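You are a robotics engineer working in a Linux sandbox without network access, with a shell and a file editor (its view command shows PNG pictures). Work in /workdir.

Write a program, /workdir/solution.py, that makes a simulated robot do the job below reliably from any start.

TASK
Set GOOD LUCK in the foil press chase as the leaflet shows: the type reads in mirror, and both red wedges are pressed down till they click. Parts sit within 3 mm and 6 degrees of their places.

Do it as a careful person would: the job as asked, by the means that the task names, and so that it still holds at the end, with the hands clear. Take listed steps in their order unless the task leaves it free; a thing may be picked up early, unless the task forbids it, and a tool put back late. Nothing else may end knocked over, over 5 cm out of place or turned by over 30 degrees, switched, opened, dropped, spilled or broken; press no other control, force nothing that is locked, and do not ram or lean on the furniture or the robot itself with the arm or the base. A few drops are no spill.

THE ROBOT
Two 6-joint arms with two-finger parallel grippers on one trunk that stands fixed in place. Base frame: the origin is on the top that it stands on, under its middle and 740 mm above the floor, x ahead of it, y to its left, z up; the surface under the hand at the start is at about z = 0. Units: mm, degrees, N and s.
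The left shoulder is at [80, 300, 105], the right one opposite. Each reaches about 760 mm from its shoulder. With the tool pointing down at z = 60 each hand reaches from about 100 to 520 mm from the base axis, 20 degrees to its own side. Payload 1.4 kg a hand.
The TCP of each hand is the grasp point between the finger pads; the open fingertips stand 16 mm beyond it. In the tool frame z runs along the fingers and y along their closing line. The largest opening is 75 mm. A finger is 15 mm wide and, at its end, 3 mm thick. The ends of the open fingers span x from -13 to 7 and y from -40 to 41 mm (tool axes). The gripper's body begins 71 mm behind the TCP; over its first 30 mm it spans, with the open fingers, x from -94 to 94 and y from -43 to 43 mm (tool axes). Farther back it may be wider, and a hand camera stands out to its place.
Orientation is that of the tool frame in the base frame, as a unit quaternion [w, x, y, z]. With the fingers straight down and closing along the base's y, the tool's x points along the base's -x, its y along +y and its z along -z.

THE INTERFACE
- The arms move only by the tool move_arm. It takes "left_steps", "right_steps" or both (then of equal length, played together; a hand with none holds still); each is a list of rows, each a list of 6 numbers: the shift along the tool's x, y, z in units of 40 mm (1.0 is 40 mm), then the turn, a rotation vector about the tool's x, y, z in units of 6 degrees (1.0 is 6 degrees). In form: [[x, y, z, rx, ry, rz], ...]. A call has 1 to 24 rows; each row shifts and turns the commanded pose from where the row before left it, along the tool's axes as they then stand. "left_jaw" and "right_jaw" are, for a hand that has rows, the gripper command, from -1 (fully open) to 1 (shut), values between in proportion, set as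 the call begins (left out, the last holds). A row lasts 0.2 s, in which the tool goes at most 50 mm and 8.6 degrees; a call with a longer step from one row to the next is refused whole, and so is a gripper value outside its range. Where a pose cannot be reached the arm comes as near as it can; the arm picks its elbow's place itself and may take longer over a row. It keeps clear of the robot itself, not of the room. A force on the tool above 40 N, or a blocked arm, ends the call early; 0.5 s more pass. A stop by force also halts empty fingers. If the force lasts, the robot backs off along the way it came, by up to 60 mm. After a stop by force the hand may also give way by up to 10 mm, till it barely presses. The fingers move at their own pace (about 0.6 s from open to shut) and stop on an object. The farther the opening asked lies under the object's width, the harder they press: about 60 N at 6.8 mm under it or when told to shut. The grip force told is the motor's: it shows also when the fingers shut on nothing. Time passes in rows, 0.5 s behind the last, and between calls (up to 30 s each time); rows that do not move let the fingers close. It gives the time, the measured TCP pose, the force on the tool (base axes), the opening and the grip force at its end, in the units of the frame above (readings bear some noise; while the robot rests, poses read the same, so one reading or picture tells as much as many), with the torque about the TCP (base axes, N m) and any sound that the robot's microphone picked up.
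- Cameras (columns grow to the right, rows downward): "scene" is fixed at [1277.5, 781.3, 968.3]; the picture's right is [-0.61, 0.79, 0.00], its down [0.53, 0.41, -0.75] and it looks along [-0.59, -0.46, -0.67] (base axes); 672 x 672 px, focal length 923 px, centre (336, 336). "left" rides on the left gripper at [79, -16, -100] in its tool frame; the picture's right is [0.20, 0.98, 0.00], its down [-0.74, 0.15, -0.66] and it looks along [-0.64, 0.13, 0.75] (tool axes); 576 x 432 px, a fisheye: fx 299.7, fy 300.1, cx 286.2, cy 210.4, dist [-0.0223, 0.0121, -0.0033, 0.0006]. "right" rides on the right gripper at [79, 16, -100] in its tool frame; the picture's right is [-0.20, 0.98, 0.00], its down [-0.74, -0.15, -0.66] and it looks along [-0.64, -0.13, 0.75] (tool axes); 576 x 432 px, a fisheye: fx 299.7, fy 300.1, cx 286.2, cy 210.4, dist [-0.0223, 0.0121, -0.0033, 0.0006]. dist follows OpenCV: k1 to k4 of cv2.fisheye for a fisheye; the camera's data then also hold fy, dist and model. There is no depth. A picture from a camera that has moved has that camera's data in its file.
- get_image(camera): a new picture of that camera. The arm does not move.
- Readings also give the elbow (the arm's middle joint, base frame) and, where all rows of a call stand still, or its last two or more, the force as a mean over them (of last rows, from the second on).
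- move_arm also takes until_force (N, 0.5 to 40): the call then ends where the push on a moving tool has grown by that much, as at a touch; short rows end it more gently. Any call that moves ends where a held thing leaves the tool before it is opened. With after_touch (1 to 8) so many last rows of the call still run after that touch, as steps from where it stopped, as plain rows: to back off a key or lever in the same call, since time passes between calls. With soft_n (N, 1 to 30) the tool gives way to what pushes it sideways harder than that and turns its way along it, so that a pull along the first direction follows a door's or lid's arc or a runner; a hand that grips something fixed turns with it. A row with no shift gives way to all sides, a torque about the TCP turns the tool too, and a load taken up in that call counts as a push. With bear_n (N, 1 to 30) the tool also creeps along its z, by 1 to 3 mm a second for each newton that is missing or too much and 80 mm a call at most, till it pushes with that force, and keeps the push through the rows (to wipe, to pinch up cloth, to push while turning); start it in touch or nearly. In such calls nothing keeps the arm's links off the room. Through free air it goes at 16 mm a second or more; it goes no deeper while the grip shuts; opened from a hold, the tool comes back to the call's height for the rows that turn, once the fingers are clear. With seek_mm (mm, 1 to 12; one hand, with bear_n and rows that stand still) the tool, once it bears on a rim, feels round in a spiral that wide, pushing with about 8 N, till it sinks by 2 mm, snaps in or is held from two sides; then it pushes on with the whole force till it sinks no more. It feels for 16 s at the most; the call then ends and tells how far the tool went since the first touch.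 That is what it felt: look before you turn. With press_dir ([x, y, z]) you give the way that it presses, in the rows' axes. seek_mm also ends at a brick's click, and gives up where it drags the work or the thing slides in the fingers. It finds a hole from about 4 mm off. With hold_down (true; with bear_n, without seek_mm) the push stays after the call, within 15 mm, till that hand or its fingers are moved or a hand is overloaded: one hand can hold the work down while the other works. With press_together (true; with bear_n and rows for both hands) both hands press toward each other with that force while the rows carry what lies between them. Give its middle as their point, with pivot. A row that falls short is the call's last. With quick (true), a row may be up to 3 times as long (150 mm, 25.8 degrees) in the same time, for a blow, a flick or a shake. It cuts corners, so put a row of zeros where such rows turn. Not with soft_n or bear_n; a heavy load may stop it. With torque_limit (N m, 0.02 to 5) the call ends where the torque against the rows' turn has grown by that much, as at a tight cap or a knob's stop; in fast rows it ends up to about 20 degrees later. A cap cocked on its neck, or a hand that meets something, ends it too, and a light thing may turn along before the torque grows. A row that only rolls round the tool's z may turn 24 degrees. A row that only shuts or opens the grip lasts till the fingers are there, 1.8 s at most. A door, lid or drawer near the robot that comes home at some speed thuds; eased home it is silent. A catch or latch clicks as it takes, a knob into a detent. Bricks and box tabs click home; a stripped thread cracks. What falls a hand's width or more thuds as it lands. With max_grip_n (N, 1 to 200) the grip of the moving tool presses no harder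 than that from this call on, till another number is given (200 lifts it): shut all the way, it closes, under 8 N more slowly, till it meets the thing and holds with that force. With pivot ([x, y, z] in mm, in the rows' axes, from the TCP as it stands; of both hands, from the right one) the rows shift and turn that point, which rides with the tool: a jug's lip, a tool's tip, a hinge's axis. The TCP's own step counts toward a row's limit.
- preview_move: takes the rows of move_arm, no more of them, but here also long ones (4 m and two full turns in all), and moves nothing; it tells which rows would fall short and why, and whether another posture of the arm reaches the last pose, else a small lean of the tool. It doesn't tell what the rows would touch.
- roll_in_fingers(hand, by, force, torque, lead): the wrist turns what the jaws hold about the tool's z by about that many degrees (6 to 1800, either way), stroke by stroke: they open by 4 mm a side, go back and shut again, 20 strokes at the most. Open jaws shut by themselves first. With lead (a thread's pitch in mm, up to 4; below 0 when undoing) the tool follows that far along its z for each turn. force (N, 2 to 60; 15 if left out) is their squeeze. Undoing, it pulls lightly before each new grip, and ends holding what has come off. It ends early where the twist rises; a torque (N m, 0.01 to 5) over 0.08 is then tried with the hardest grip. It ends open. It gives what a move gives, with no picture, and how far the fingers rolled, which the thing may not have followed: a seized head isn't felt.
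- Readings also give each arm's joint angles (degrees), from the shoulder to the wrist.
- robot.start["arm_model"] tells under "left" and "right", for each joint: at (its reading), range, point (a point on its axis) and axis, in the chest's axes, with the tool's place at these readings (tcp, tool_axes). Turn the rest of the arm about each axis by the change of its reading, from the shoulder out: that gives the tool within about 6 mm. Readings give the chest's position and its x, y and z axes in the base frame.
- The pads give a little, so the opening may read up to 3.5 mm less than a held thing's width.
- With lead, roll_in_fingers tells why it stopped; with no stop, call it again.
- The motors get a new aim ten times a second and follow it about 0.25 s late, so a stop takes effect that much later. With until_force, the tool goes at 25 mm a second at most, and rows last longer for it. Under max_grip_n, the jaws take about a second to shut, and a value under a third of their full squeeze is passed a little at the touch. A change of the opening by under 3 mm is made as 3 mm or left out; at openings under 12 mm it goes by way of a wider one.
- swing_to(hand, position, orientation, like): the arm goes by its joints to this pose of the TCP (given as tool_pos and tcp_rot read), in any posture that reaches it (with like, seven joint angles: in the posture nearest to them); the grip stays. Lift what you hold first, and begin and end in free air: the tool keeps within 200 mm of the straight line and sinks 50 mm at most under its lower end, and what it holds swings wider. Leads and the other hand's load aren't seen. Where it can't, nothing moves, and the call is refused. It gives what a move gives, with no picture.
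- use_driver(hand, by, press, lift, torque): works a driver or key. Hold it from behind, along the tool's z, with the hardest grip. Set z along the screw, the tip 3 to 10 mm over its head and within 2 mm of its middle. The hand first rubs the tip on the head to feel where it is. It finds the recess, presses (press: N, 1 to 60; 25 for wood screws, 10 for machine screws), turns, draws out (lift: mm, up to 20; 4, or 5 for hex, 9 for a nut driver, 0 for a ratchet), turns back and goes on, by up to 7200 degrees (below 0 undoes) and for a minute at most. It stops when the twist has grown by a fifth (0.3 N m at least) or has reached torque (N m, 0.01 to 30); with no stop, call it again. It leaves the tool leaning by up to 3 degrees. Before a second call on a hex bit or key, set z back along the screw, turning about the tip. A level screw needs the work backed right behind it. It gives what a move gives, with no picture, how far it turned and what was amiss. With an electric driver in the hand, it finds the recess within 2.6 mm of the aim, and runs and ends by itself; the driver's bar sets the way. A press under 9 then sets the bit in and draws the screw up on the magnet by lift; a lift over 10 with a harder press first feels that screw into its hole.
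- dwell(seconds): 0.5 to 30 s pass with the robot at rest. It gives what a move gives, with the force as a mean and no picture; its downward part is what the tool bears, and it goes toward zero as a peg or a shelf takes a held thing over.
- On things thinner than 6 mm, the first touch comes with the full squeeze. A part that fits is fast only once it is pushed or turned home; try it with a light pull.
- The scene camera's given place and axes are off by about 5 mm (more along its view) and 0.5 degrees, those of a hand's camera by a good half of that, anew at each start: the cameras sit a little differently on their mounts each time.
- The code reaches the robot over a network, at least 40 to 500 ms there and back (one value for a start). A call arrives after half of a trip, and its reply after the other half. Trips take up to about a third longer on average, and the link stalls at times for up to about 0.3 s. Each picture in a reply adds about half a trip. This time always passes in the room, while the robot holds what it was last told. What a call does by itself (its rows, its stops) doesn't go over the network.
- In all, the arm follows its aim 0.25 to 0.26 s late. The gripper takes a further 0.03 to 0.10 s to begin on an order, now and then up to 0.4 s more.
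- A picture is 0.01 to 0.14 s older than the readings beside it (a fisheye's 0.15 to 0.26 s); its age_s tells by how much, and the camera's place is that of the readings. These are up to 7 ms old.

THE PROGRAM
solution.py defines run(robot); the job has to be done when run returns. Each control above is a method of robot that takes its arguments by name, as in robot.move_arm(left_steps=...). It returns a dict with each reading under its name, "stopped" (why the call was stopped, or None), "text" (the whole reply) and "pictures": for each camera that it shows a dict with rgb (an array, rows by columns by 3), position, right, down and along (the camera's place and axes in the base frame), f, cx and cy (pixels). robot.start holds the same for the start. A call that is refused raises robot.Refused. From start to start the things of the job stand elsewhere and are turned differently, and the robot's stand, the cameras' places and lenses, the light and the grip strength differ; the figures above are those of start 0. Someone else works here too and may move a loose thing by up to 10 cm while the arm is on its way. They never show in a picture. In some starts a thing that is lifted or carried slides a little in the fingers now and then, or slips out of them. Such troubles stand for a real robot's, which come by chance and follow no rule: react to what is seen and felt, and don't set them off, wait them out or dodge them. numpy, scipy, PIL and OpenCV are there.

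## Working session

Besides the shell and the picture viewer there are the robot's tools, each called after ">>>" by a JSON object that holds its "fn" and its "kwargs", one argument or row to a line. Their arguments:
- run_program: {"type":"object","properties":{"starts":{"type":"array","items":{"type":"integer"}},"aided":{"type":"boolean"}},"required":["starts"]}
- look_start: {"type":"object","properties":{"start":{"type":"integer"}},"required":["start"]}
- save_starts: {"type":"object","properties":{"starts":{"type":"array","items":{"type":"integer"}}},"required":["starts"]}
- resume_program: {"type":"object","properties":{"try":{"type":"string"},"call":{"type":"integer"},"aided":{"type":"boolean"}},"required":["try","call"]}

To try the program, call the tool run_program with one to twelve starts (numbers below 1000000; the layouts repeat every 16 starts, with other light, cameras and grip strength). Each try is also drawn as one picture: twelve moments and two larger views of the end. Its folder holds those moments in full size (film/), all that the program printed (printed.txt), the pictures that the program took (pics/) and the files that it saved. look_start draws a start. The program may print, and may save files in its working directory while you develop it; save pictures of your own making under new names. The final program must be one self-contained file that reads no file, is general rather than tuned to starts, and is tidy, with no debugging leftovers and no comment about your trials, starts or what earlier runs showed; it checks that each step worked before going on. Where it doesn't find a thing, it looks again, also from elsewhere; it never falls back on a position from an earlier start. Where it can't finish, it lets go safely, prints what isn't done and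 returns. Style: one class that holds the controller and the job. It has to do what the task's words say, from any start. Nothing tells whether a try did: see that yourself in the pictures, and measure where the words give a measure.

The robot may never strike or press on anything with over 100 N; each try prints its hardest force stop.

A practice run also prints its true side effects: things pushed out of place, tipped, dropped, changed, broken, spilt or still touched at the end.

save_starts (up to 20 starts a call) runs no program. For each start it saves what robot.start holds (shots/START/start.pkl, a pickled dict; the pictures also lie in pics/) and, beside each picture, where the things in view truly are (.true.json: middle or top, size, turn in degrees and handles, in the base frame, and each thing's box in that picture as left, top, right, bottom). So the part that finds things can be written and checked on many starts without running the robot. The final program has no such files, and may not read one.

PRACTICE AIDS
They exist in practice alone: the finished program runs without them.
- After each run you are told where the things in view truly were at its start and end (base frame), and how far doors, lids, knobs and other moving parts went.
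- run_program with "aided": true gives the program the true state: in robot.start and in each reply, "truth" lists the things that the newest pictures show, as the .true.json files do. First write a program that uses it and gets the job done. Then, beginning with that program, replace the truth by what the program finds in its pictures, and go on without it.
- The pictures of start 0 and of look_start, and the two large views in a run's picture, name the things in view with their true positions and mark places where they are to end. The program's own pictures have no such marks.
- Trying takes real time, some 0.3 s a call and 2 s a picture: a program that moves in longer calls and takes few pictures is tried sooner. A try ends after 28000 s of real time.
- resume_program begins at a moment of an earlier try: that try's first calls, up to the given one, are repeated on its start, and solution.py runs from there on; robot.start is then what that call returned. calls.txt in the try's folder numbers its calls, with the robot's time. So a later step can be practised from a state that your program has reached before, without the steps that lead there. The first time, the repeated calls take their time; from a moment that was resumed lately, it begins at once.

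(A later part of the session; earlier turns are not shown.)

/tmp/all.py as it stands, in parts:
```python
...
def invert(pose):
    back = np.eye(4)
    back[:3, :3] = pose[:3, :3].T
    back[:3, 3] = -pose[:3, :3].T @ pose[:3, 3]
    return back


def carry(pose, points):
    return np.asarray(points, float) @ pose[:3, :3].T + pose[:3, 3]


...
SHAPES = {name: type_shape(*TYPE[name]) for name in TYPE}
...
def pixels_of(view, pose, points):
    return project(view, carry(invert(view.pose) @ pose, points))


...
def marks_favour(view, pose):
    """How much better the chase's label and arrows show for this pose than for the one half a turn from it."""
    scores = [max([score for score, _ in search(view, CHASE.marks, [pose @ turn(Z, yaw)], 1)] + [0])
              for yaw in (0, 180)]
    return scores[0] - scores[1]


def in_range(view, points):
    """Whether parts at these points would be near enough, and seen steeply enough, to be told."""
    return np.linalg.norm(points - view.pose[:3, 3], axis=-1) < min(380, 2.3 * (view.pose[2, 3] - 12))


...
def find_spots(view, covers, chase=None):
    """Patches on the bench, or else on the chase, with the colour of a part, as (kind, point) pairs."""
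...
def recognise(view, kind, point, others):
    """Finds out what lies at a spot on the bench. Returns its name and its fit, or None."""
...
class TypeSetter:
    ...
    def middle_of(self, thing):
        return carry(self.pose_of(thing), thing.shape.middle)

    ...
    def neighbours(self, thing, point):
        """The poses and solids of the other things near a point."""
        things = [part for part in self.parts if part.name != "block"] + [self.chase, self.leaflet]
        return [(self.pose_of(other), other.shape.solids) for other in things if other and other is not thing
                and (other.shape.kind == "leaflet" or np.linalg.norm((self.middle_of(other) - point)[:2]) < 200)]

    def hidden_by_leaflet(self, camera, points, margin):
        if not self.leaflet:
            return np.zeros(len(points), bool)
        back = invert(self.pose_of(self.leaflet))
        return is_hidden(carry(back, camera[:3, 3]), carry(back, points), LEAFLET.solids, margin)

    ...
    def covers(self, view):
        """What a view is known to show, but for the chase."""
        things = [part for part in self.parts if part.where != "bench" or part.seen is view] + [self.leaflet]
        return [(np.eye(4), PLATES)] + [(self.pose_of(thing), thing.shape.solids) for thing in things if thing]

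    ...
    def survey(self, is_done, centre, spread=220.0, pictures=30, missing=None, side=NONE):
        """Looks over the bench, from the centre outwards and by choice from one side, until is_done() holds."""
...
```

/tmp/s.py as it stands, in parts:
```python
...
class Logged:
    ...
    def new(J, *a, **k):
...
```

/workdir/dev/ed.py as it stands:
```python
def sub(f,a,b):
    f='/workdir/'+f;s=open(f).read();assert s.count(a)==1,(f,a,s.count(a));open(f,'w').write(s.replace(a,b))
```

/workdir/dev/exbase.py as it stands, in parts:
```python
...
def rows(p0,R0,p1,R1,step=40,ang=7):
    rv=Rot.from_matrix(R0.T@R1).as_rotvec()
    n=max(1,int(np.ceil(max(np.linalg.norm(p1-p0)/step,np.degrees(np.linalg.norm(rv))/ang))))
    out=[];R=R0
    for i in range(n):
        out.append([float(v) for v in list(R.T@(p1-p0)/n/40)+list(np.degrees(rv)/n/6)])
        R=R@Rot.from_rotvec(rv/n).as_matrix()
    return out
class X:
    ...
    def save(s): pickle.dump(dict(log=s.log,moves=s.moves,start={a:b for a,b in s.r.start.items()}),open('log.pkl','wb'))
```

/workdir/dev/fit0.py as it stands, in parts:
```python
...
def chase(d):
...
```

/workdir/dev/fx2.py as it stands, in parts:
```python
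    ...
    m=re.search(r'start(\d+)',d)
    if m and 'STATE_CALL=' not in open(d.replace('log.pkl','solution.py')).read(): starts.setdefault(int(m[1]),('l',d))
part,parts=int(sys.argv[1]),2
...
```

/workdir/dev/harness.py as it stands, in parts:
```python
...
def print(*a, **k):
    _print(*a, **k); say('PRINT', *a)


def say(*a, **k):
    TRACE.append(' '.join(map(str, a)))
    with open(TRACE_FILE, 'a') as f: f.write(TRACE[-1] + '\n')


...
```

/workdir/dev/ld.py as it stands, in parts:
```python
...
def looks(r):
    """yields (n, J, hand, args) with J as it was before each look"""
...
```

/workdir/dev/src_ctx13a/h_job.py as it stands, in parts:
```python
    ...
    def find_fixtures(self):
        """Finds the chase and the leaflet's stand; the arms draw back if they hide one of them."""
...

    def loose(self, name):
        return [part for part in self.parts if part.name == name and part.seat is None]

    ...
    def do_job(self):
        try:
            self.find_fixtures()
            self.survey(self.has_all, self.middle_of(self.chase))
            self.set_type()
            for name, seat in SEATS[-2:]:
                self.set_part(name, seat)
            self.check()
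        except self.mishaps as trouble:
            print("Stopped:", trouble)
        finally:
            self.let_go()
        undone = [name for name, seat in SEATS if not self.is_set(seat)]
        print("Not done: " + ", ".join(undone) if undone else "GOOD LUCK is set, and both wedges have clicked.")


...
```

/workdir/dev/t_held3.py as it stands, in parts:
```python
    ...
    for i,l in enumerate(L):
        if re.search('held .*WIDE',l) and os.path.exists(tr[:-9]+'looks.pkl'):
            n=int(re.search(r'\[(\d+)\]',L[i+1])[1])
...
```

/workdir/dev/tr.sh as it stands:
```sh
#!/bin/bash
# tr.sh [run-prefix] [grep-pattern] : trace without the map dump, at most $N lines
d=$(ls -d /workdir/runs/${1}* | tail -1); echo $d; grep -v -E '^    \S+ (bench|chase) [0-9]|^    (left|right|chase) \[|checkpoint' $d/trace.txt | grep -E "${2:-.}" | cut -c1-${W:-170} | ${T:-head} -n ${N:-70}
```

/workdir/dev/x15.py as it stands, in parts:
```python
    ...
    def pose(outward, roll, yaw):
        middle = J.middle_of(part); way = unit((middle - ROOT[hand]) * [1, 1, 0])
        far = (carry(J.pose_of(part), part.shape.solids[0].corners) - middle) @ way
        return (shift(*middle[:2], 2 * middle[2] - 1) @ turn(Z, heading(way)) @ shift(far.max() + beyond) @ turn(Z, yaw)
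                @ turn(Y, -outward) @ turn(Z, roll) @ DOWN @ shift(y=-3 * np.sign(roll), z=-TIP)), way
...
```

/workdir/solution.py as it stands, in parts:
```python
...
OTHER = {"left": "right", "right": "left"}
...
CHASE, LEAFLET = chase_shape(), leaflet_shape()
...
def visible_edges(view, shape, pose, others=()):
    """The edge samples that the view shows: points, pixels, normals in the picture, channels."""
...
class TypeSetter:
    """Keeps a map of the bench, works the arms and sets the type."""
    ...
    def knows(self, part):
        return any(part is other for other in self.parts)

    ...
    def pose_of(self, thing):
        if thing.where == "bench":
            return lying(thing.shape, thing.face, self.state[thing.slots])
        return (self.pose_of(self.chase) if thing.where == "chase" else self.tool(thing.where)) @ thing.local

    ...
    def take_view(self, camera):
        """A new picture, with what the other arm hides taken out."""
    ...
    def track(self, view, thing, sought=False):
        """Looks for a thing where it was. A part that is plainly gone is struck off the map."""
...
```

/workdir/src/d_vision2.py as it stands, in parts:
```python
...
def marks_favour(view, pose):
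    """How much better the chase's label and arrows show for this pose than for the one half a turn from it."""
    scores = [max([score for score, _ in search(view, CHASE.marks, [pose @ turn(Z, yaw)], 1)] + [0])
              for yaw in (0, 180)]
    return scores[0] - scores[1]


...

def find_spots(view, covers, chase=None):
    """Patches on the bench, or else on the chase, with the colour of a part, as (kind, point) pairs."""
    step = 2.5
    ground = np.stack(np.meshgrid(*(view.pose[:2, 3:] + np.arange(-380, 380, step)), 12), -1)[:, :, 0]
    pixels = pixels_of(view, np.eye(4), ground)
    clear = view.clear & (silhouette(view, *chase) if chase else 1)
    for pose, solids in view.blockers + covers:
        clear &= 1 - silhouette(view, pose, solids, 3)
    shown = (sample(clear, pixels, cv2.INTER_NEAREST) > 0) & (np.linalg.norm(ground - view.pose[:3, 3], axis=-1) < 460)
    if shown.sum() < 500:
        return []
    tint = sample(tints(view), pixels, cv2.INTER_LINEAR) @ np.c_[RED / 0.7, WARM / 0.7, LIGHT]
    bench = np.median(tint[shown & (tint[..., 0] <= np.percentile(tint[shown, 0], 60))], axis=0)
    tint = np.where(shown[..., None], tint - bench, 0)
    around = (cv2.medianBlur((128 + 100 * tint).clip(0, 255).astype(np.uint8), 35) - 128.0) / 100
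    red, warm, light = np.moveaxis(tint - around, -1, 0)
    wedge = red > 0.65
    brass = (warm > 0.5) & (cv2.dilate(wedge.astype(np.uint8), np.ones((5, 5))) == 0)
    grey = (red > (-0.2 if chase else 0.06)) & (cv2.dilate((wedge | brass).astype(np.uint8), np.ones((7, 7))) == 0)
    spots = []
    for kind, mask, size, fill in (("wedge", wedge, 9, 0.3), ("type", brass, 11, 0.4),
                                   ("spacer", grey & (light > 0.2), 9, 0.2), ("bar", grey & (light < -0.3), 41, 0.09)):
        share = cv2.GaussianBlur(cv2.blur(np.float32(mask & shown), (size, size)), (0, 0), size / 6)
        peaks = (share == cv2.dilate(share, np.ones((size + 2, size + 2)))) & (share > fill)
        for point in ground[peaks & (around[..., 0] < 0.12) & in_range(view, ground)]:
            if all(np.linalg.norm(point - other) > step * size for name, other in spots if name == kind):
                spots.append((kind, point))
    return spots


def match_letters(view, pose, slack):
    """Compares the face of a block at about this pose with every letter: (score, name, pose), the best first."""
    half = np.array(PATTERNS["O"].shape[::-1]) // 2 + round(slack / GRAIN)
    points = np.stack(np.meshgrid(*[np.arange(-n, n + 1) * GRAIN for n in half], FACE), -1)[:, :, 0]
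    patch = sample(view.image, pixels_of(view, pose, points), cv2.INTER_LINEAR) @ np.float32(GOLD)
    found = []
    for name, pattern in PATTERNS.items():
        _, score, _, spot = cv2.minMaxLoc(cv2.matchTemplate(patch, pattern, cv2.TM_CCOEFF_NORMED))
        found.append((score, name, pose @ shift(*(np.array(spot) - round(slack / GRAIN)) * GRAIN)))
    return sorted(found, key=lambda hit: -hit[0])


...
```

```bash
cd /workdir && cat > dev/fx4.py <<'E'
import os,re,itertools
runs=[d.split('/')[1] for d in sorted(glob.glob('runs/*/looks.pkl')) if d.split('/')[1][:3]>='048' and 'STATE_CALL=' not in open(d.replace('looks.pkl','solution.py')).read()]
for r in runs[-40:]:
    out=[]
    try:
        for n,J,hand,a in itertools.islice(looks(r),4):
            view=J.take_view(hand);J.track(view,J.chase)
            out.append('%.2f(%.2f)'%(marks_favour(view,J.pose_of(J.chase)),visible_edges(view,CHASE,J.pose_of(J.chase)).share) if J.chase.seen is view else '-')
    except Exception as e: out.append(repr(e)[:60])
    print(r,*out)
E
dev/py dev/fx4.py
```

```text
050_start109 0.84(0.90) 0.79(0.53)
050_start131 0.78(0.93) - 0.33(0.61) -
050_start135 0.69(0.96) - 0.78(0.55)
050_start138 0.67(0.94) 0.00(0.29) 0.00(0.29) -
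050_start140 0.80(0.99) 0.83(0.64) - -
050_start173 0.85(0.89) 0.79(0.52)
050_start96 0.84(0.91) 0.83(0.61) 0.86(0.91) -
051_start173 0.85(0.89) 0.78(0.52) - -
052_start102 0.76(0.79) 0.84(0.73) - -
052_start131 0.78(0.93) - 0.31(0.60) -
052_start135 0.69(0.96) - 0.78(0.55) -
052_start138 0.68(0.95) 0.00(0.30) -0.22(0.30) -
052_start173 0.84(0.89) 0.80(0.54) - -
052_start96 0.84(0.91) 0.83(0.60) 0.86(0.91) -
053_start102 0.76(0.79) 0.84(0.73) - -
053_start109 0.84(0.90) 0.79(0.52) - -
053_start131 0.78(0.94) - 0.34(0.61) -
053_start138 0.68(0.95) -0.00(0.30) -0.27(0.31) -
053_start173 0.85(0.89) 0.78(0.52) - -
053_start96 0.84(0.91) 0.83(0.61) 0.87(0.91) -
054_start102 0.67(0.88) 0.65(0.42) - -
054_start109 0.84(0.90) 0.79(0.53) 0.79(0.29) -
054_start131 0.78(0.94) - 0.34(0.61) -
054_start135 0.69(0.96) - 0.79(0.55) -
054_start138 0.67(0.95) -0.00(0.30) -0.25(0.30) -
054_start173 0.86(0.89) 0.79(0.53) 0.49(0.61) -
054_start176 0.83(0.91) 0.80(0.54) 0.72(0.81) -
054_start96 0.84(0.91) 0.83(0.61) 0.86(0.92) -
055_start188 0.58(0.95) -0.00(0.39) 0.75(0.95) 0.74(0.41)
055_start189 0.78(0.88) 0.76(0.49) 0.74(0.83) -
055_start190 0.76(0.91) 0.87(0.98) 0.80(0.81) -
055_start191 0.72(0.98) 0.52(0.55) 0.81(0.62) -
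055_start192 0.86(0.91) 0.81(0.55) 0.76(0.80) -
055_start193 0.82(1.00) 0.52(0.41) 0.82(0.36) -
055_start194 0.70(0.93) 0.49(0.50) 0.79(0.27) -
055_start195 0.70(0.97) - 0.31(0.63) -
055_start196 0.76(0.90) - 0.84(0.61) -
055_start197 0.58(0.84) - 0.41(0.37) -
055_start198 0.74(0.97) 0.77(0.69) - -
055_start199 0.79(0.99) 0.65(0.50) 0.85(0.45) -
```

```bash
cd /workdir && python - <<'E'
exec(open('dev/ed.py').read())
sub('src/d_vision2.py','''    return scores[0] - scores[1]
''','''    return (scores[0] - scores[1]) * visible_edges(view, CHASE, pose).share
''')
sub('src/h_job.py','''    def loose(self, name):
''','''    def orient_chase(self):
        """Makes sure from close by which way round the chase lies: only its label and arrows tell its ends apart."""
        def favour():
            return marks_favour(self.chase.seen, self.pose_of(self.chase)) if self.chase.seen else 0

        if not self.survey(lambda: abs(favour()) > 0.3, self.middle_of(self.chase), 220, 20):
            raise RuntimeError("the chase's label was not seen")
        if favour() < 0:
            self.state[self.chase.slots[2]] += 180
            self.parts = [part for part in self.parts if part.where == "bench"]

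    def loose(self, name):
''')
sub('src/h_job.py','''            self.find_fixtures()
            self.survey(''','''            self.find_fixtures()
            self.orient_chase()
            self.survey(''')
E
sed -n '/^def lying/,/^def is_level/p' src/c_shapes.py | head -30; cat dev/build.py; ls dev/x*.py | tail -3; tail -30 dev/harness.py
```

```text
def lying(shape, face, place):
    """The pose of a thing that lies on the bench on this face, at this x, y and heading."""
    if shape.kind in ("chase", "leaflet"):
        return shift(*place[:2]) @ turn(Z, place[2])
    height = np.abs(FACES[face][2, :3]) @ shape.size / 2
    return shift(*place[:2], height) @ turn(Z, place[2]) @ FACES[face] @ shift(*-shape.middle)


def is_upright(pose):
    return pose[2, 2] > 0.75


def tipped(shape, pose, axis, angle):
    """A part's pose turned about a level axis, so that it stands on its lowest edge."""
    pose = about(carry(pose, shape.middle), turn(axis, angle)) @ pose
    return shift(z=-carry(pose, shape.solids[0].corners)[:, 2].min()) @ pose


def distance(points, others):
    """How far points keep from solids, each group given with its pose; below zero, they are in one."""
    return min((carry(invert(pose), points) @ body.planes[:, :3].T + body.planes[:, 3]).max(1).min()
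               for pose, solids in others for body in solids)


def place_of(shape, pose):
    """The face, and the x, y and heading, that come nearest to a pose."""
    face = int(np.argmax([pose[2, :3] @ turned[2, :3] for turned in FACES]))
    spot = pose[:3, 3] if shape.kind in ("chase", "leaflet") else carry(pose, shape.middle)
    return face, np.r_[spot[:2], heading((pose @ FACES[face].T)[:, 0])]

"""build.py [final] | [exp=FILE] [ck=RUN/ck/N.bin]"""
import sys,glob,base64,os
a=dict(x.split('=') if '=' in x else (x,1) for x in sys.argv[1:])
s=''
for f in sorted(glob.glob('/workdir/src/[a-z]_*.py')):
    t=open(f).read().strip('\n')
    s+=('' if not s else '\n' if t[0]==' ' else '\n\n')+t+'\n'
if 'final' not in a:
    s+=open('/workdir/dev/harness.py').read()
    if 'exp' in a: s+='\n\n'+open(a['exp']).read()
    if 'ck' in a: s+=f"\nSTATE={base64.b64encode(open(a['ck'],'rb').read())!r}\nSTATE_CALL={int(os.path.basename(a['ck'])[:-4])}\n"
    else: s+='\nSTATE=None\n'
open('/workdir/solution.py','w').write(s);compile(s,'solution.py','exec');print(len(s.splitlines()),'lines')
dev/x7.py
dev/x8.py
dev/x9.py

def experiment(J):
    J.do_job()


def run(robot):
    R = Logged(robot)
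    J = TypeSetter(R)
    try:
        if STATE:
            thaw(J, base64.b64decode(STATE)); R.n = STATE_CALL
        experiment(J)
    except Exception:
        say(traceback.format_exc()); print(traceback.format_exc()[-600:])
    finally:
        try: show_map(J)
        except Exception: pass
        pickle.dump(R.log, open('log.pkl', 'wb')); pickle.dump(LOOKS, open('looks.pkl', 'wb'))


_fit_fallen = fit_fallen
def fit_fallen(view, name, point, others):
    t0 = time.process_time(); f = _fit_fallen(view, name, point, others); shape = SHAPES[name]
    say('    fallen?', point[:2].round(), f and (carry(f.pose, shape.middle).round(1), 'up', f.pose[2, :3].round(2), 'face', place_of(shape, f.pose)[0], round(float(f.score), 2), round(f.quality, 2)), f'{time.process_time() - t0:.1f}s')
    return f
_read_side = read_side
def read_side(view, name, pose, *a):
    f = _read_side(view, name, pose, *a)
    if f: say('    read_side', f and (carry(f.pose, SHAPES[name].middle).round(1), 'letter towards', f.pose[:3, 2].round(2), round(float(f.score), 2), round(f.quality, 2)))
    return f
```

```bash
cd /workdir && cat > dev/x20.py <<'E'
_find_fixtures = TypeSetter.find_fixtures
def _flipped(J):
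    _find_fixtures(J); J.state[J.chase.slots[2]] += 180
    say('FLIPPED chase to', J.state[J.chase.slots].round(1))
TypeSetter.find_fixtures = _flipped
_orient = TypeSetter.orient_chase
def _oriented(J):
    _orient(J); say('ORIENTED chase', J.state[J.chase.slots].round(1), marks_favour(J.chase.seen, J.pose_of(J.chase)))
TypeSetter.orient_chase = _oriented
E
python dev/build.py exp=dev/x20.py
```

```text
2474 lines
```

>>> {"fn": "run_program", "kwargs": {
  "starts": [220,212,221,216]
}}

```text
start 220: the program ran to its end; ended at 793 s after 484 calls; force stops 0; side effects: none; picture: runs/059_start220/film.png
truly, at the start (base frame, mm): line spacing bar middle [194.0, 108.0, 5.0], turned -89.0 degrees; end spacer middle [258.0, -254.0, 10.0], turned 103.0 degrees; letter g type block middle [123.0, 125.0, 12.0], turned 86.0 degrees; letter o type block middle [380.0, 276.0, 12.0], turned -63.0 degrees; letter o type block middle [336.0, -297.0, 12.0], turned 175.0 degrees; end spacer middle [305.0, 143.0, 10.0], turned 33.0 degrees; letter l type block middle [226.0, -210.0, 12.0], turned -44.0 degrees; letter u type block middle [392.0, -2.0, 12.0], turned -164.0 degrees; letter c type block middle [139.0, 198.0, 12.0], turned -12.0 degrees; letter k type block middle [223.0, 328.0, 12.0], turned -169.0 degrees; locking wedge middle [378.0, -102.0, 7.0], turned 116.0 degrees; locking wedge middle [352.0, -193.0, 7.0], turned 171.0 degrees; letter t type block middle [310.0, -220.0, 12.0], turned -94.0 degrees; letter e type block middle [250.0, 160.0, 12.0], turned -90.0 degrees; leaflet middle [554.0, 3.0, 133.0], turned -83.0 degrees
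truly, at the end (base frame, mm): line spacing bar middle [285.0, 0.0, 11.0], turned -90.0 degrees; end spacer middle [263.0, -52.0, 16.0], turned -90.0 degrees; letter g type block middle [307.0, -35.0, 18.0], turned -90.0 degrees; letter o type block middle [307.0, 10.0, 18.0], turned -90.0 degrees; letter o type block middle [307.0, -13.0, 18.0], turned -90.0 degrees; end spacer middle [307.0, -52.0, 16.0], turned -90.0 degrees; letter l type block middle [263.0, -37.0, 18.0], turned -90.0 degrees; letter u type block middle [263.0, -15.0, 18.0], turned -90.0 degrees; letter c type block middle [263.0, 7.0, 18.0], turned -90.0 degrees; letter k type block middle [263.0, 31.0, 18.0], turned -90.0 degrees; locking wedge middle [307.0, 51.0, 17.0], turned 90.0 degrees; locking wedge middle [263.0, 51.0, 17.0], turned 90.0 degrees; letter t type block middle [310.0, -220.0, 12.0], turned -94.0 degrees; letter e type block middle [250.0, 160.0, 12.0], turned -90.0 degrees; leaflet middle [554.0, 3.0, 133.0], turned -83.0 degrees
GOOD LUCK is set, and both wedges have clicked.

start 212: the program ran to its end; ended at 1093 s after 667 calls; force stops 0; side effects: none; picture: runs/059_start212/film.png
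truly, at the start (base frame, mm): line spacing bar middle [396.0, 107.0, 5.0], turned -113.0 degrees; end spacer middle [396.0, -4.0, 10.0], turned 131.0 degrees; letter g type block middle [275.0, 236.0, 12.0], turned 126.0 degrees; letter o type block middle [159.0, 38.0, 12.0], turned -68.0 degrees; letter o type block middle [408.0, -172.0, 12.0], turned -121.0 degrees; letter d type block middle [199.0, 179.0, 12.0], turned -172.0 degrees; end spacer middle [329.0, -351.0, 10.0], turned -62.0 degrees; letter l type block middle [412.0, 341.0, 12.0], turned -129.0 degrees; letter u type block middle [75.0, -100.0, 12.0], turned 82.0 degrees; letter c type block middle [227.0, 390.0, 12.0], turned 118.0 degrees; letter k type block middle [358.0, 283.0, 12.0], turned 129.0 degrees; locking wedge middle [382.0, -255.0, 7.0], turned -71.0 degrees; locking wedge middle [470.0, -304.0, 7.0], turned -70.0 degrees; letter t type block middle [310.0, -220.0, 12.0], turned -94.0 degrees; letter e type block middle [250.0, 160.0, 12.0], turned -90.0 degrees; leaflet middle [584.0, 68.0, 133.0], turned -98.0 degrees
truly, at the end (base frame, mm): line spacing bar middle [285.0, 0.0, 11.0], turned -90.0 degrees; end spacer middle [307.0, -52.0, 16.0], turned -90.0 degrees; letter g type block middle [307.0, -35.0, 18.0], turned -90.0 degrees; letter o type block middle [307.0, 10.0, 18.0], turned -90.0 degrees; letter o type block middle [307.0, -13.0, 18.0], turned -90.0 degrees; letter d type block middle [307.0, 32.0, 18.0], turned -90.0 degrees; end spacer middle [263.0, -52.0, 16.0], turned 90.0 degrees; letter l type block middle [263.0, -37.0, 18.0], turned -90.0 degrees; letter u type block middle [263.0, -15.0, 18.0], turned -90.0 degrees; letter c type block middle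 [263.0, 7.0, 18.0], turned -90.0 degrees; letter k type block middle [263.0, 31.0, 18.0], turned -90.0 degrees; locking wedge middle [263.0, 51.0, 17.0], turned -90.0 degrees; locking wedge middle [307.0, 51.0, 17.0], turned -90.0 degrees; letter t type block middle [310.0, -220.0, 12.0], turned -94.0 degrees; letter e type block middle [250.0, 160.0, 12.0], turned -90.0 degrees; leaflet middle [584.0, 68.0, 133.0], turned -98.0 degrees
Trouble with the bar: the bar slipped out of the fingers.
Trouble with the L: the L slipped out of the fingers.
GOOD LUCK is set, and both wedges have clicked.

start 221: the program ran to its end; ended at 1103 s after 655 calls; force stops 0; side effects: none; picture: runs/059_start221/film.png
truly, at the start (base frame, mm): line spacing bar middle [589.0, 315.0, 5.0], turned -9.0 degrees; end spacer middle [309.0, 220.0, 10.0], turned 20.0 degrees; letter g type block middle [514.0, 72.0, 12.0], turned 160.0 degrees; letter o type block middle [449.0, 331.0, 12.0], turned -107.0 degrees; letter o type block middle [471.0, 287.0, 12.0], turned 73.0 degrees; letter d type block middle [230.0, 323.0, 12.0], turned 87.0 degrees; end spacer middle [307.0, 115.0, 10.0], turned 172.0 degrees; letter l type block middle [659.0, 187.0, 12.0], turned 104.0 degrees; letter u type block middle [65.0, 123.0, 12.0], turned -174.0 degrees; letter c type block middle [753.0, 182.0, 12.0], turned 179.0 degrees; letter k type block middle [711.0, 153.0, 12.0], turned 99.0 degrees; locking wedge middle [113.0, 43.0, 7.0], turned 131.0 degrees; locking wedge middle [137.0, 183.0, 7.0], turned -154.0 degrees; leaflet middle [440.0, -133.0, 133.0], turned 171.0 degrees; letter t type block middle [230.0, 140.0, 12.0], turned 176.0 degrees; letter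 e type block middle [610.0, 200.0, 12.0], turned 180.0 degrees
truly, at the end (base frame, mm): line spacing bar middle [450.0, 165.0, 11.0], turned 0.0 degrees; end spacer middle [398.0, 187.0, 16.0], turned 0.0 degrees; letter g type block middle [415.0, 143.0, 18.0], turned 180.0 degrees; letter o type block middle [460.0, 144.0, 18.0], turned 180.0 degrees; letter o type block middle [437.0, 143.0, 18.0], turned 0.0 degrees; letter d type block middle [482.0, 144.0, 18.0], turned 180.0 degrees; end spacer middle [398.0, 143.0, 16.0], turned 180.0 degrees; letter l type block middle [413.0, 187.0, 18.0], turned 180.0 degrees; letter u type block middle [435.0, 187.0, 18.0], turned 180.0 degrees; letter c type block middle [457.0, 187.0, 18.0], turned 180.0 degrees; letter k type block middle [481.0, 187.0, 18.0], turned 180.0 degrees; locking wedge middle [501.0, 143.0, 17.0], turned 0.0 degrees; locking wedge middle [501.0, 187.0, 17.0], turned 0.0 degrees; letter t type block middle [230.0, 140.0, 12.0], turned 176.0 degrees; leaflet middle [440.0, -133.0, 133.0], turned 171.0 degrees; leaflet middle [450.0, -571.0, 133.0], turned 0.0 degrees
Trouble with the D: the D slipped out of the fingers.
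Trouble with the L: the L slipped out of the fingers.
GOOD LUCK is set, and both wedges have clicked.

start 216: the program ran to its end; ended at 953 s after 487 calls; force stops 0; side effects: none; picture: runs/059_start216/film.png
truly, at the start (base frame, mm): line spacing bar middle [126.0, 181.0, 5.0], turned 173.0 degrees; end spacer middle [305.0, -271.0, 10.0], turned 123.0 degrees; letter g type block middle [384.0, -1.0, 12.0], turned -71.0 degrees; letter o type block middle [420.0, 396.0, 12.0], turned 61.0 degrees; letter o type block middle [375.0, 163.0, 12.0], turned -89.0 degrees; letter d type block middle [179.0, 101.0, 12.0], turned 161.0 degrees; end spacer middle [109.0, -169.0, 10.0], turned -147.0 degrees; letter l type block middle [223.0, 355.0, 12.0], turned 104.0 degrees; letter u type block middle [310.0, -89.0, 12.0], turned 169.0 degrees; letter c type block middle [365.0, 388.0, 12.0], turned 105.0 degrees; letter k type block middle [354.0, 260.0, 12.0], turned 20.0 degrees; locking wedge middle [174.0, -180.0, 7.0], turned -24.0 degrees; locking wedge middle [400.0, -119.0, 7.0], turned 19.0 degrees; letter t type block middle [310.0, -170.0, 12.0], turned -94.0 degrees; letter e type block middle [250.0, 210.0, 12.0], turned -90.0 degrees; leaflet middle [610.0, 58.0, 133.0], turned -90.0 degrees
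truly, at the end (base frame, mm): line spacing bar middle [285.0, 50.0, 11.0], turned 90.0 degrees; end spacer middle [263.0, -2.0, 16.0], turned -90.0 degrees; letter g type block middle [307.0, 15.0, 18.0], turned -90.0 degrees; letter o type block middle [307.0, 60.0, 18.0], turned -90.0 degrees; letter o type block middle [307.0, 37.0, 18.0], turned -90.0 degrees; letter d type block middle [307.0, 82.0, 18.0], turned -90.0 degrees; end spacer middle [307.0, -2.0, 16.0], turned -90.0 degrees; letter l type block middle [263.0, 13.0, 18.0], turned -90.0 degrees; letter u type block middle [263.0, 35.0, 18.0], turned -90.0 degrees; letter c type block middle [264.0, 57.0, 18.0], turned -90.0 degrees; letter k type block middle [264.0, 81.0, 18.0], turned -90.0 degrees; locking wedge middle [263.0, 101.0, 17.0], turned -90.0 degrees; locking wedge middle [307.0, 101.0, 17.0], turned 91.0 degrees; letter e type block middle [250.0, 210.0, 12.0], turned -90.0 degrees; letter t type block middle [310.0, -170.0, 12.0], turned -94.0 degrees; leaflet middle [610.0, 58.0, 133.0], turned -90.0 degrees
Trouble with the bar: out of reach.
GOOD LUCK is set, and both wedges have clicked.
```

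```bash
cd /workdir && for s in 220 212 221 216; do grep -h 'FLIPPED\|ORIENTED' runs/059_start$s/trace.txt | cut -c1-120; done; echo; N=45 W=160 dev/tr.sh 059_start216 'bar|raised|Trouble' | head -48
```

```text
FLIPPED chase to [284.    4.1  90.3]
ORIENTED chase [287.9  -4.9 270. ] 0.6037902152600065
FLIPPED chase to [288.3   7.   89.9]
ORIENTED chase [285.7   4.1 269.9] 0.6397538703957988
FLIPPED chase to [444.7 166.9 359.9]
ORIENTED chase [447.2 167.4 539.9] 0.4360708671530294
FLIPPED chase to [287.7  44.8  89.5]
ORIENTED chase [285.1  49.5 269.7] 0.5778529423556916

/workdir/runs/059_start216
  [24] look left [271.   87.6  87.9]h-135 - - wedge U G D NEW [('bar', 0, 127, 183)]  0.6s
[32] 68s > set_part bar [0. 0. 6.]h0
[32] 68s > survey fn [285.11  49.54  16.  ] 300 30 bar
[32] < survey <bar> cpu 0.0
[32] 68s > plan <bar> [0. 0. 6.]h0 0
[35] 74s > grip <bar> <left lean -5 seats True n 1 skew 0 goal [285.  50.]>
  [39] look left [126.6 184.7  55.4]h172 C - D L bar   0.3s
  [41] look left [128.2 182.4  18.6]h172 C - bar   0.1s
[43] 86s > insert <bar> [0. 0. 6.]h0 [285.1  49.5   6. ]h90
    held bar True [ 1.  -0.   1.5 -0.1 -7.3  0.2] 
  [46] look left [286.7  48.1  63.2]h90 C L G D O bar^   0.7s
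[46] 90s > enter <bar> [0. 0. 6.]h0 0
[46] ! enter raised out of reach
[46] ! insert raised out of reach
PRINT Trouble with the bar: out of reach.
[46] 90s > put_aside <bar>
[46] 90s > set_down <bar> [530. 375.   0.]h-60 11
    held bar True [ 0.9 -0.1  1.5 -0.1 -6.3  0.1] 
  [49] look left [525.1 380.1  55.5]h-60 - - K bar^   0.6s
  [55] look left [526.8 377.   57.8]h-60 - - K bar   0.2s
[55] 112s > survey fn [285.79  50.44  16.  ] 300 30 bar
[55] < survey <bar> cpu 0.0
[55] 112s > plan <bar> [0. 0. 6.]h0 0
[55] 112s > grip <bar> <left lean -5 seats True n 1 skew 0 goal [286.  50.]>
  [57] look left [529.  373.9  63.2]h-61 - - K C bar   0.2s
  [59] look left [528.3 375.   21.7]h-60 - - bar   0.1s
  [62] look left [526.3 374.9  16.7]h-60 - - bar   0.1s
[64] 126s > insert <bar> [0. 0. 6.]h0 [285.8  50.4   6. ]h90
    held bar True [-0.3  0.1  1.2 -0.1 -0.9  0.2] 
  [67] look left [288.   51.1  60.3]h90 C L G D O bar^   0.7s
[67] 135s > enter <bar> [0. 0. 6.]h0 0
    [68] stage bar at [ 1.  -0.1 20.6 -6.9  5.3  0.1] F [ 2.2  1.9 -0.6] open 17.4
    held bar True [-0.6  0.3  1.7 -0.3 -1.1  0.3] 
  [69] look left [288.5  47.7  44.6]h89 C - bar^   0.1s
    [73] stage bar at [-3.3 -3.  14.3 -8.2  5.6  0.5] F [-1.3  0.4 -0.8] open 17.4
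    [74] stage bar at [ 0.3 -0.  13.1 -9.2  6.5  0.6] F [ 2.3  1.4 -0.7] open 17.4
    [75] stage bar at [ 0.6 -1.1  8.1 -5.4  5.8  0.1] F [ 1.7  1.6 -0.1] open 17.4
    [76] stage bar at [-0.2 -1.4  3.8 -4.4  2.   0.8] F [3.  0.  0.2] open 17.4
    [77] stage bar at [-0.1 -0.2  1.4 -4.6  0.7 -0.3] F [-0.7 -0.7 -0.7] open 17.4
    [78] stage bar at [ 0.6 -1.1 -1.6 -0.7 -0.7 -0.1] F [ 1.4  1.6 -1. ] open 17.4
    [79] stage bar at [ 2.7 -1.3 -2.5 -0.5 -1.2 -0.1] F [-1.4  0.4  0.1] open 17.4
    [80] stage bar at [-1.9  0.1 -1.2 -0.2 -0.  -0. ] F [ 0.4 -0.4  0. ] open 17.4
    [81] stage bar at [ 0.9 -0.9 -1.5 -0.3 -0.3 -0.1] F [-0.2 -0.4  0.4] open 17.4
  [85] look left [283.5  54.7  61.4]h90 C L G D spacer O bar*   0.4s
[85] 168s > verify <bar> 4
```

```bash
cd /workdir && python - <<'E'
from PIL import Image, ImageDraw
import glob,json,numpy as np
ps=sorted(glob.glob('runs/057_start212/pics/*.png'),key=lambda p:int(p.split('/')[-1].split('_')[0]))
ps=[p for p in ps if 'scene' not in p][4:]
pick=ps[:12]+ps[14:62:4]
s=Image.new('RGB',(6*288,4*216))
for i,p in enumerate(pick):
    im=Image.open(p).convert('RGB').resize((288,216));ImageDraw.Draw(im).text((2,2),p.split('/')[-1],fill='yellow')
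    s.paste(im,((i%6)*288,(i//6)*216))
s.save('dev/m0.png')
E
```

```text
(no output)
```

View /workdir/dev/m0.png

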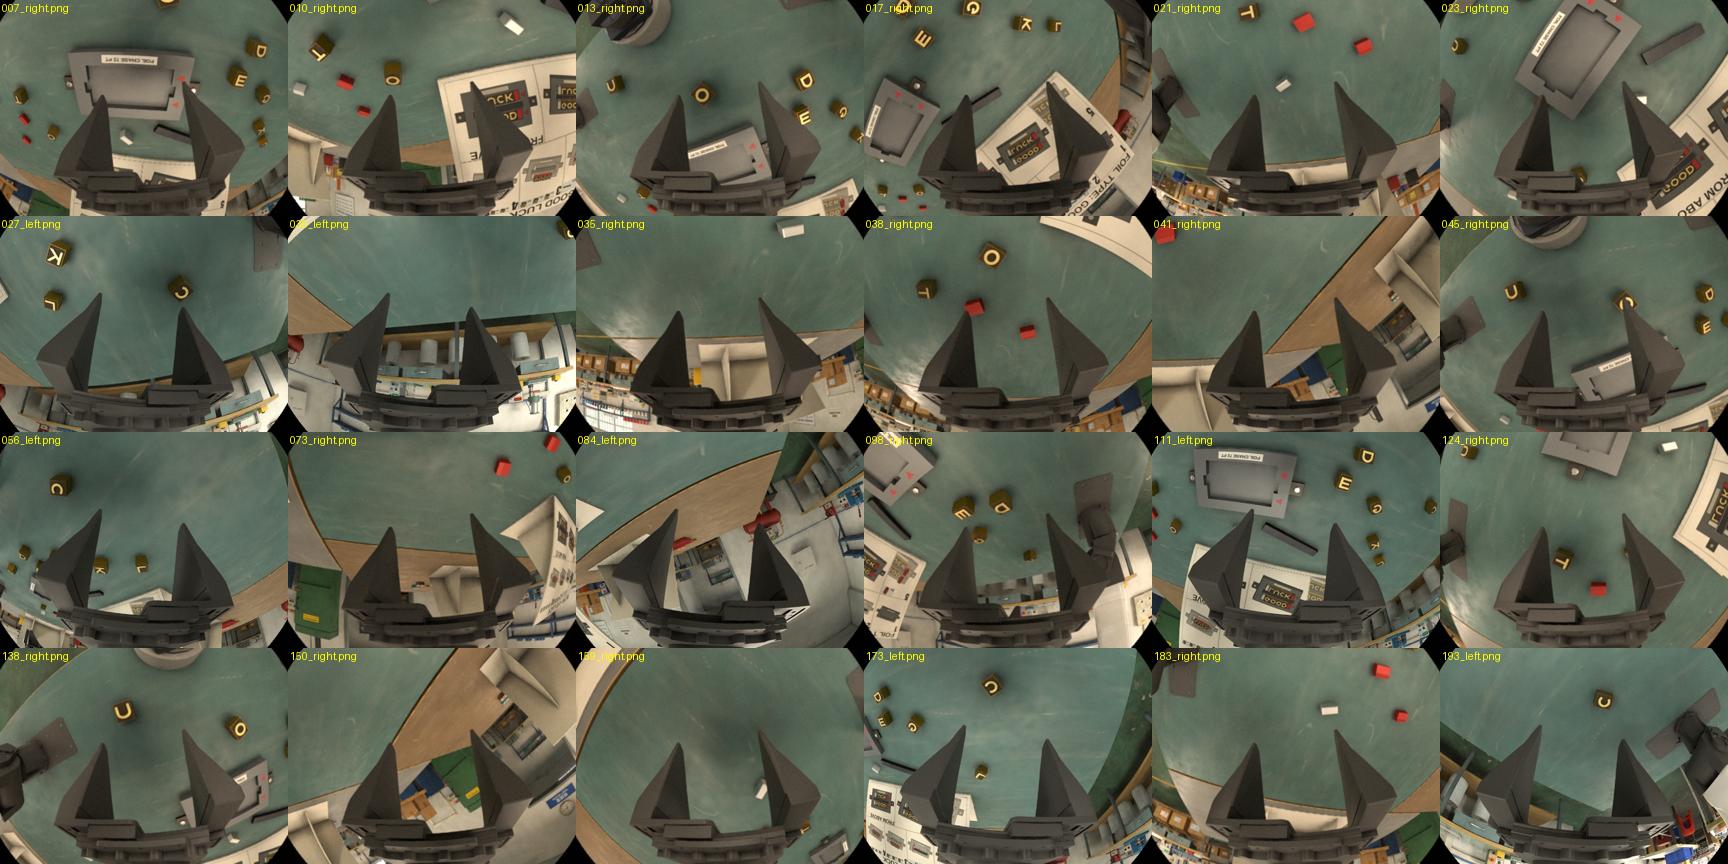

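```bash
cd /workdir && N=30 W=170 dev/tr.sh 059_start212 'look|PRINT' | head -32; cat > dev/fx5.py <<'E'
import itertools
bar=np.array([396,107,12.])
for n,J,hand,a in itertools.islice(looks('059_start212'),30):
    view=J.take_view(hand);J.track(view,J.chase)
    if J.leaflet: J.track(view,J.leaflet)
    px=pixels_of(view,np.eye(4),bar)
    if not(0<px[0]<576 and 0<px[1]<432) or not in_range(view,bar): continue
    spots=[p.round() for k,p in find_spots(view,J.covers(view)+[(J.pose_of(J.chase),CHASE.solids)]) if k=='bar']
    f=recognise(view,'bar',bar,J.neighbours(None,bar))
    print(n,px.round(),'range',np.linalg.norm(view.pose[:3,3]-bar).round(),'spots',spots,'hidden',J.hidden_by_leaflet(view.pose,bar[None],10),f and (carry(f[1].pose,SHAPES['bar'].middle).round(),round(f[1].share,2),round(f[1].quality,2),round(float(f[1].score),2)))
    if any(p.name=='bar' for p in J.parts): break
E
dev/py dev/fx5.py
```

```text
/workdir/runs/059_start212
  [6] look right [252.4  22.7  90. ]h-165 C -  NEW [('wedge', 1, 382, -250), ('T', 0, 311, -216), ('O', 0, 408, -168), ('E', 0, 251, 165), ('D', 0, 200, 184), ('G', 0, 27
  [8] look right [252.2  27.7  85.8]h-165 C - T O E D G K spacer NEW [('wedge', 1, 382, -252)] GONE ['wedge'] 0.9s
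  [10] look right [ 388.2 -107.4   90. ]h166 - L T O spacer wedge NEW [('wedge', 1, 469, -304)]  0.7s
  [13] look right [163.1  67.6  91.4]h165 C - E D G K NEW [('U', 0, 75, -100), ('O', 0, 159, 39)]  0.7s
  [16] look right [329.1 168.9 140.6]h150 C L E D G K NEW [('L', 0, 415, 343)]  0.5s
  [19] look right [ 361.  -299.1  126.5]h90 - - T wedge wedge NEW [('spacer', 0, 330, -349)]  0.9s
  [21] look right [329.3 -31.7  92.3]h135 C - U   0.4s
  [24] look left [271.4 358.1  89.2]h-121 - - K L NEW [('C', 0, 228, 392)]  0.7s
  [26] look left [424.2 397.8 131.1]h-120 - -    0.1s
  [30] look right [ 251.4 -409.3   89.6]h105 - - spacer   0.1s
  [33] look right [ 428.1 -204.5   89.5]h105 - - T O wedge wedge   0.4s
  [35] look right [ 601.9 -298.6  140.1]h131 - -    0.1s
  [38] look right [139.3 -10.2  89.8]h165 - - E D U O   0.5s
  [43] look left [273.4 244.   92.1]h76 - L G K L   0.4s
  [45] look left [580.6 437.1 144.4]h105 - -    0.1s
  [47] look left [321.6 450.5  86.8]h120 C - K L C   0.3s
  [51] look right [ 250.8 -410.3   89.8]h-120 - - spacer NEW [('block', 0, 300, -645)]  0.4s
  [53] look right [ 669.3 -300.4  141.2]h-125 - -    0.1s
  [57] look right [158.3  66.4  89.6]h-105 C L E D spacer O   0.4s
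  [61] look right [ 504.8 -419.3  130.3]h-150 - L O wedge   0.5s
  [63] look right [ 319.  -150.8   88.5]h-60 C L T O U   0.3s
  [66] look left [250.9 409.  130.3]h-105 - - L C   0.2s
  [68] look left [503.2 421.9 129.8]h150 - L    0.1s
  [70] look left [647.6 457.4 142.4]h140 - -    0.1s
  [73] look right [ 648.8 -458.9  141.2]h-140 - -    0.1s
  [75] look right [ 253.5 -408.6  128.6]h105 - -    0.2s
  [78] look right [ 252.2 -190.4   90.9]h120 C - T O   0.6s
  [81] look right [179.1 144.2  90.5]h-105 C L E D G   0.5s
  [85] look right [ 671.7 -299.3  140.6]h179 - -    0.1s
  [87] look right [ 507.3 -418.4  126.5]h165 - -    0.1s
6 [364. 280.] range 298.0 spots [] hidden [False] (array([403., 113.,  -1.]), np.float64(0.56), np.float64(0.97), 0.72)
8 [359. 276.] range 296.0 spots [] hidden [False] (array([406., 112.,  -2.]), np.float64(0.6), np.float64(0.97), 0.73)
13 [423. 371.] range 330.0 spots [] hidden [False] (array([396., 108.,   5.]), np.float64(0.26), np.float64(1.0), 0.58)
16 [218. 222.] range 279.0 spots [] hidden [False] (array([404., 107.,  -4.]), np.float64(0.6), np.float64(0.89), 0.66)
21 [476.  80.] range 240.0 spots [] hidden [False] (array([397., 109.,   4.]), np.float64(1.0), np.float64(1.0), 0.73)
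38 [494. 357.] range 359.0 spots [array([388., 123.,  12.])] hidden [False] (array([400., 108.,   1.]), np.float64(0.61), np.float64(0.95), 0.76)
43 [418. 310.] range 291.0 spots [] hidden [False] (array([396., 106.,   3.]), np.float64(0.32), np.float64(0.9), 0.63)
57 [107. 261.] range 346.0 spots [] hidden [False] (array([406., 109.,  -2.]), np.float64(0.74), np.float64(1.0), 0.77)
81 [ 51. 182.] range 305.0 spots [] hidden [False] (array([401., 108.,   1.]), np.float64(0.95), np.float64(0.93), 0.81)
```

```bash
cd /workdir && cat > dev/fx6.py <<'E'
import itertools,inspect,re
src=open('src/d_vision2.py').read()
body=src[src.index('def find_spots'):src.index('    spots = []')].replace('def find_spots','def maps')+'    return Record(**locals())\n'
exec(body)
def stats(J,view,pose):
    m=maps(view,J.covers(view)+[(J.pose_of(J.chase),CHASE.solids)])
    if not m: return None
    loc=carry(invert(pose),m.ground);on=(abs(loc[...,0])<55)&(abs(loc[...,1])<6)&m.shown
    if on.sum()<100: return None
    mask=m.grey&(m.light<-0.3)
    share=cv2.GaussianBlur(cv2.blur(np.float32(mask&m.shown),(41,41)),(0,0),41/6)
    return 'red %.2f light %.2f grey %.2f dark %.2f share %.3f around %.2f n %d'%(np.median(m.red[on]),np.median(m.light[on]),m.grey[on].mean(),(m.light<-0.3)[on].mean(),share[on].max(),np.median(m.around[...,0][on]),on.sum())
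for n,J,hand,a in itertools.islice(looks('059_start212'),30):
    if n in (21,57,81):
        view=J.take_view(hand);J.track(view,J.chase)
        f=recognise(view,'bar',np.array([396,107,12.]),J.neighbours(None,np.array([396,107,12.])))
        print(212,n,stats(J,view,f[1].pose))
for r in [d.split('/')[1] for d in sorted(glob.glob('runs/05[59]*/looks.pkl'))]:
    k=0
    for n,J,hand,a in itertools.islice(looks(r),40):
        bars=[p for p in J.parts if p.name=='bar' and p.where=='bench']
        if not bars: continue
        view=J.take_view(hand);J.track(view,J.chase);J.track(view,bars[0],True)
        if bars[0].seen is not view or view.pose[2,3]<130: continue
        bars[0].seen=None;s=stats(J,view,J.pose_of(bars[0]))
        if s: print(r,n,s);break
E
dev/py dev/fx6.py
```

```text
212 21 red 0.16 light -0.26 grey 1.00 dark 0.36 share 0.084 around 0.06 n 210
212 57 red 0.02 light 0.09 grey 0.32 dark 0.00 share 0.079 around 0.02 n 203
212 81 red 0.07 light -0.01 grey 0.53 dark 0.00 share 0.084 around 0.03 n 211
055_start188 47 red 0.20 light -0.40 grey 1.00 dark 0.75 share 0.133 around 0.00 n 207
055_start189 12 red 0.20 light -0.41 grey 1.00 dark 0.93 share 0.151 around 0.02 n 125
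055_start190 18 red 0.15 light -0.23 grey 1.00 dark 0.00 share 0.023 around 0.09 n 211
055_start191 25 red 0.19 light -0.43 grey 1.00 dark 0.94 share 0.169 around 0.02 n 212
055_start192 75 red 0.19 light -0.41 grey 1.00 dark 1.00 share 0.162 around 0.00 n 220
055_start193 17 red 0.17 light -0.17 grey 1.00 dark 0.00 share 0.008 around 0.07 n 188
055_start194 14 red 0.18 light -0.30 grey 1.00 dark 0.41 share 0.085 around 0.03 n 213
055_start195 59 red 0.17 light -0.44 grey 1.00 dark 0.93 share 0.173 around 0.02 n 212
055_start196 21 red 0.17 light -0.36 grey 1.00 dark 0.75 share 0.147 around 0.02 n 207
055_start197 14 red 0.13 light -0.26 grey 0.94 dark 0.26 share 0.149 around 0.03 n 158
055_start198 12 red 0.18 light -0.23 grey 1.00 dark 0.04 share 0.098 around 0.03 n 205
055_start199 27 red 0.19 light -0.48 grey 1.00 dark 1.00 share 0.175 around 0.00 n 221
059_start212 101 red 0.19 light -0.46 grey 1.00 dark 0.86 share 0.160 around 0.02 n 210
059_start216 39 red 0.19 light -0.63 grey 1.00 dark 1.00 share 0.175 around 0.01 n 209
059_start220 8 red 0.19 light -0.35 grey 1.00 dark 0.94 share 0.156 around 0.02 n 205
059_start221 10 red 0.19 light -0.35 grey 0.99 dark 0.86 share 0.163 around 0.02 n 136
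```

```bash
cd /workdir && cat > dev/fx7.py <<'E'
import itertools
src=open('src/d_vision2.py').read()
body=src[src.index('def find_spots'):src.index('def match_letters')]
assert 'light < -0.3' in body
fs={}
for t in (-0.3,-0.13):
    exec(body.replace('def find_spots','def _fs').replace('light < -0.3',f'light < {t}'));fs[t]=_fs
runs=[d.split('/')[1] for d in sorted(glob.glob('runs/05[459]*/looks.pkl')) if 'STATE_CALL=' not in open(d.replace('looks.pkl','solution.py')).read()][int(sys.argv[1])::2]
tot={t:[0,0,0] for t in fs};nl=0
for r in runs:
    first={t:None for t in fs};home=None;rows=[]
    for i,(n,J,hand,a) in enumerate(looks(r)):
        bars=[p for p in J.parts if p.name=='bar']
        if home is None and bars and bars[0].where=='bench' and bars[0].sure: home=J.middle_of(bars[0])
        early=not any(p.where!='bench' for p in bars)
        if (not early and i%4) or (a and a[0] is False): continue
        view=J.take_view(hand);J.track(view,J.chase);J.track(view,J.leaflet);nl+=1
        for p in J.parts:
            if p.where=='bench' and p.name!='bar' and J.knows(p): J.track(view,p)
        cache_={}
        for t in fs:
            for k,p in fs[t](view,J.covers(view)+[(J.pose_of(J.chase),CHASE.solids)]):
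                if k!='bar' or J.hidden_by_leaflet(view.pose,p[None],10): continue
                key=tuple(p.round())
                if key not in cache_:
                    near=[b for b in bars if b.where=='bench' and np.linalg.norm(J.middle_of(b)-p)<75]
                    cache_[key]=recognise(view,k,p,J.neighbours(near[0] if near else None,p))
                f=cache_[key];tot[t][0]+=1
                if f and f[1].share>0.8: rows.append((t,n,early,carry(f[1].pose,SHAPES['bar'].middle),f[1],[J.middle_of(b) for b in bars if b.where=='bench']))
    for t,n,early,m,f,known in rows:
        true=any(np.linalg.norm((m-k)[:2])<30 for k in known+([home] if early and home is not None else []))
        tot[t][1 if true else 2]+=1
        if true and first[t] is None: first[t]=n
        if not true: print('  OTHER',r,t,n,early,m.round(),round(f.quality,2),round(float(f.score),2),home)
    print(r,'first',first)
print(nl,'looks; spots,true,other',tot)
E
export OMP_NUM_THREADS=1; time (dev/py dev/fx7.py 0 > /tmp/o0.txt & dev/py dev/fx7.py 1 > /tmp/o1.txt; wait); cat /tmp/o0.txt /tmp/o1.txt | cut -c1-150
```

```text
054_start102 first {-0.3: 12, -0.13: 12}
054_start131 first {-0.3: 23, -0.13: 23}
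  OTHER 054_start138 -0.3 47 True [133. 117.   2.] 1.0 0.8 [153.87 209.57   5.  ]
  OTHER 054_start138 -0.13 47 True [133. 117.   2.] 1.0 0.8 [153.87 209.57   5.  ]
054_start138 first {-0.3: 22, -0.13: 22}
  OTHER 054_start176 -0.3 28 True [805. 246.   0.] 0.98 0.83 [383.44 348.55   5.  ]
  OTHER 054_start176 -0.13 28 True [806. 246.  -0.] 0.98 0.83 [383.44 348.55   5.  ]
054_start176 first {-0.3: 60, -0.13: 60}
055_start188 first {-0.3: 41, -0.13: 39}
055_start190 first {-0.3: 12, -0.13: 12}
  OTHER 055_start192 -0.3 28 True [800. 250.   3.] 0.9 0.79 [407.65 373.07   5.  ]
  OTHER 055_start192 -0.13 28 True [805. 248.   2.] 1.0 0.83 [407.65 373.07   5.  ]
055_start192 first {-0.3: 59, -0.13: 59}
055_start194 first {-0.3: 11, -0.13: 11}
055_start196 first {-0.3: 19, -0.13: 19}
055_start198 first {-0.3: 10, -0.13: 12}
059_start212 first {-0.3: 98, -0.13: 21}
059_start220 first {-0.3: 6, -0.13: 6}
289 looks; spots,true,other {-0.3: [51, 30, 3], -0.13: [74, 39, 3]}
054_start109 first {-0.3: 8, -0.13: 8}
054_start135 first {-0.3: 10, -0.13: 10}
  OTHER 054_start173 -0.3 33 True [569. 254.   6.] 0.97 0.72 [591.28 316.78   5.  ]
  OTHER 054_start173 -0.13 33 True [569. 254.   6.] 0.97 0.72 [591.28 316.78   5.  ]
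054_start173 first {-0.3: 8, -0.13: 8}
  OTHER 054_start96 -0.3 18 True [800. 248.   4.] 1.0 0.81 [383.44 348.84   5.  ]
  OTHER 054_start96 -0.13 18 True [800. 248.   4.] 1.0 0.81 [383.44 348.84   5.  ]
054_start96 first {-0.3: 55, -0.13: 55}
055_start189 first {-0.3: 8, -0.13: 8}
055_start191 first {-0.3: 17, -0.13: 10}
055_start193 first {-0.3: 11, -0.13: 11}
  OTHER 055_start195 -0.13 23 True [206. 119.   4.] 0.98 0.77 [172.23 137.19   5.  ]
  OTHER 055_start195 -0.3 55 True [205. 116.   4.] 0.98 0.75 [172.23 137.19   5.  ]
  OTHER 055_start195 -0.13 55 True [205. 116.   4.] 0.98 0.75 [172.23 137.19   5.  ]
055_start195 first {-0.3: 48, -0.13: 48}
055_start197 first {-0.3: 11, -0.13: 11}
055_start199 first {-0.3: 24, -0.13: 24}
059_start216 first {-0.3: 24, -0.13: 24}
059_start221 first {-0.3: 8, -0.13: 8}
269 looks; spots,true,other {-0.3: [57, 34, 3], -0.13: [72, 36, 4]}
real	1m57.667s
user	3m43.830s
sys	0m2.169s
```

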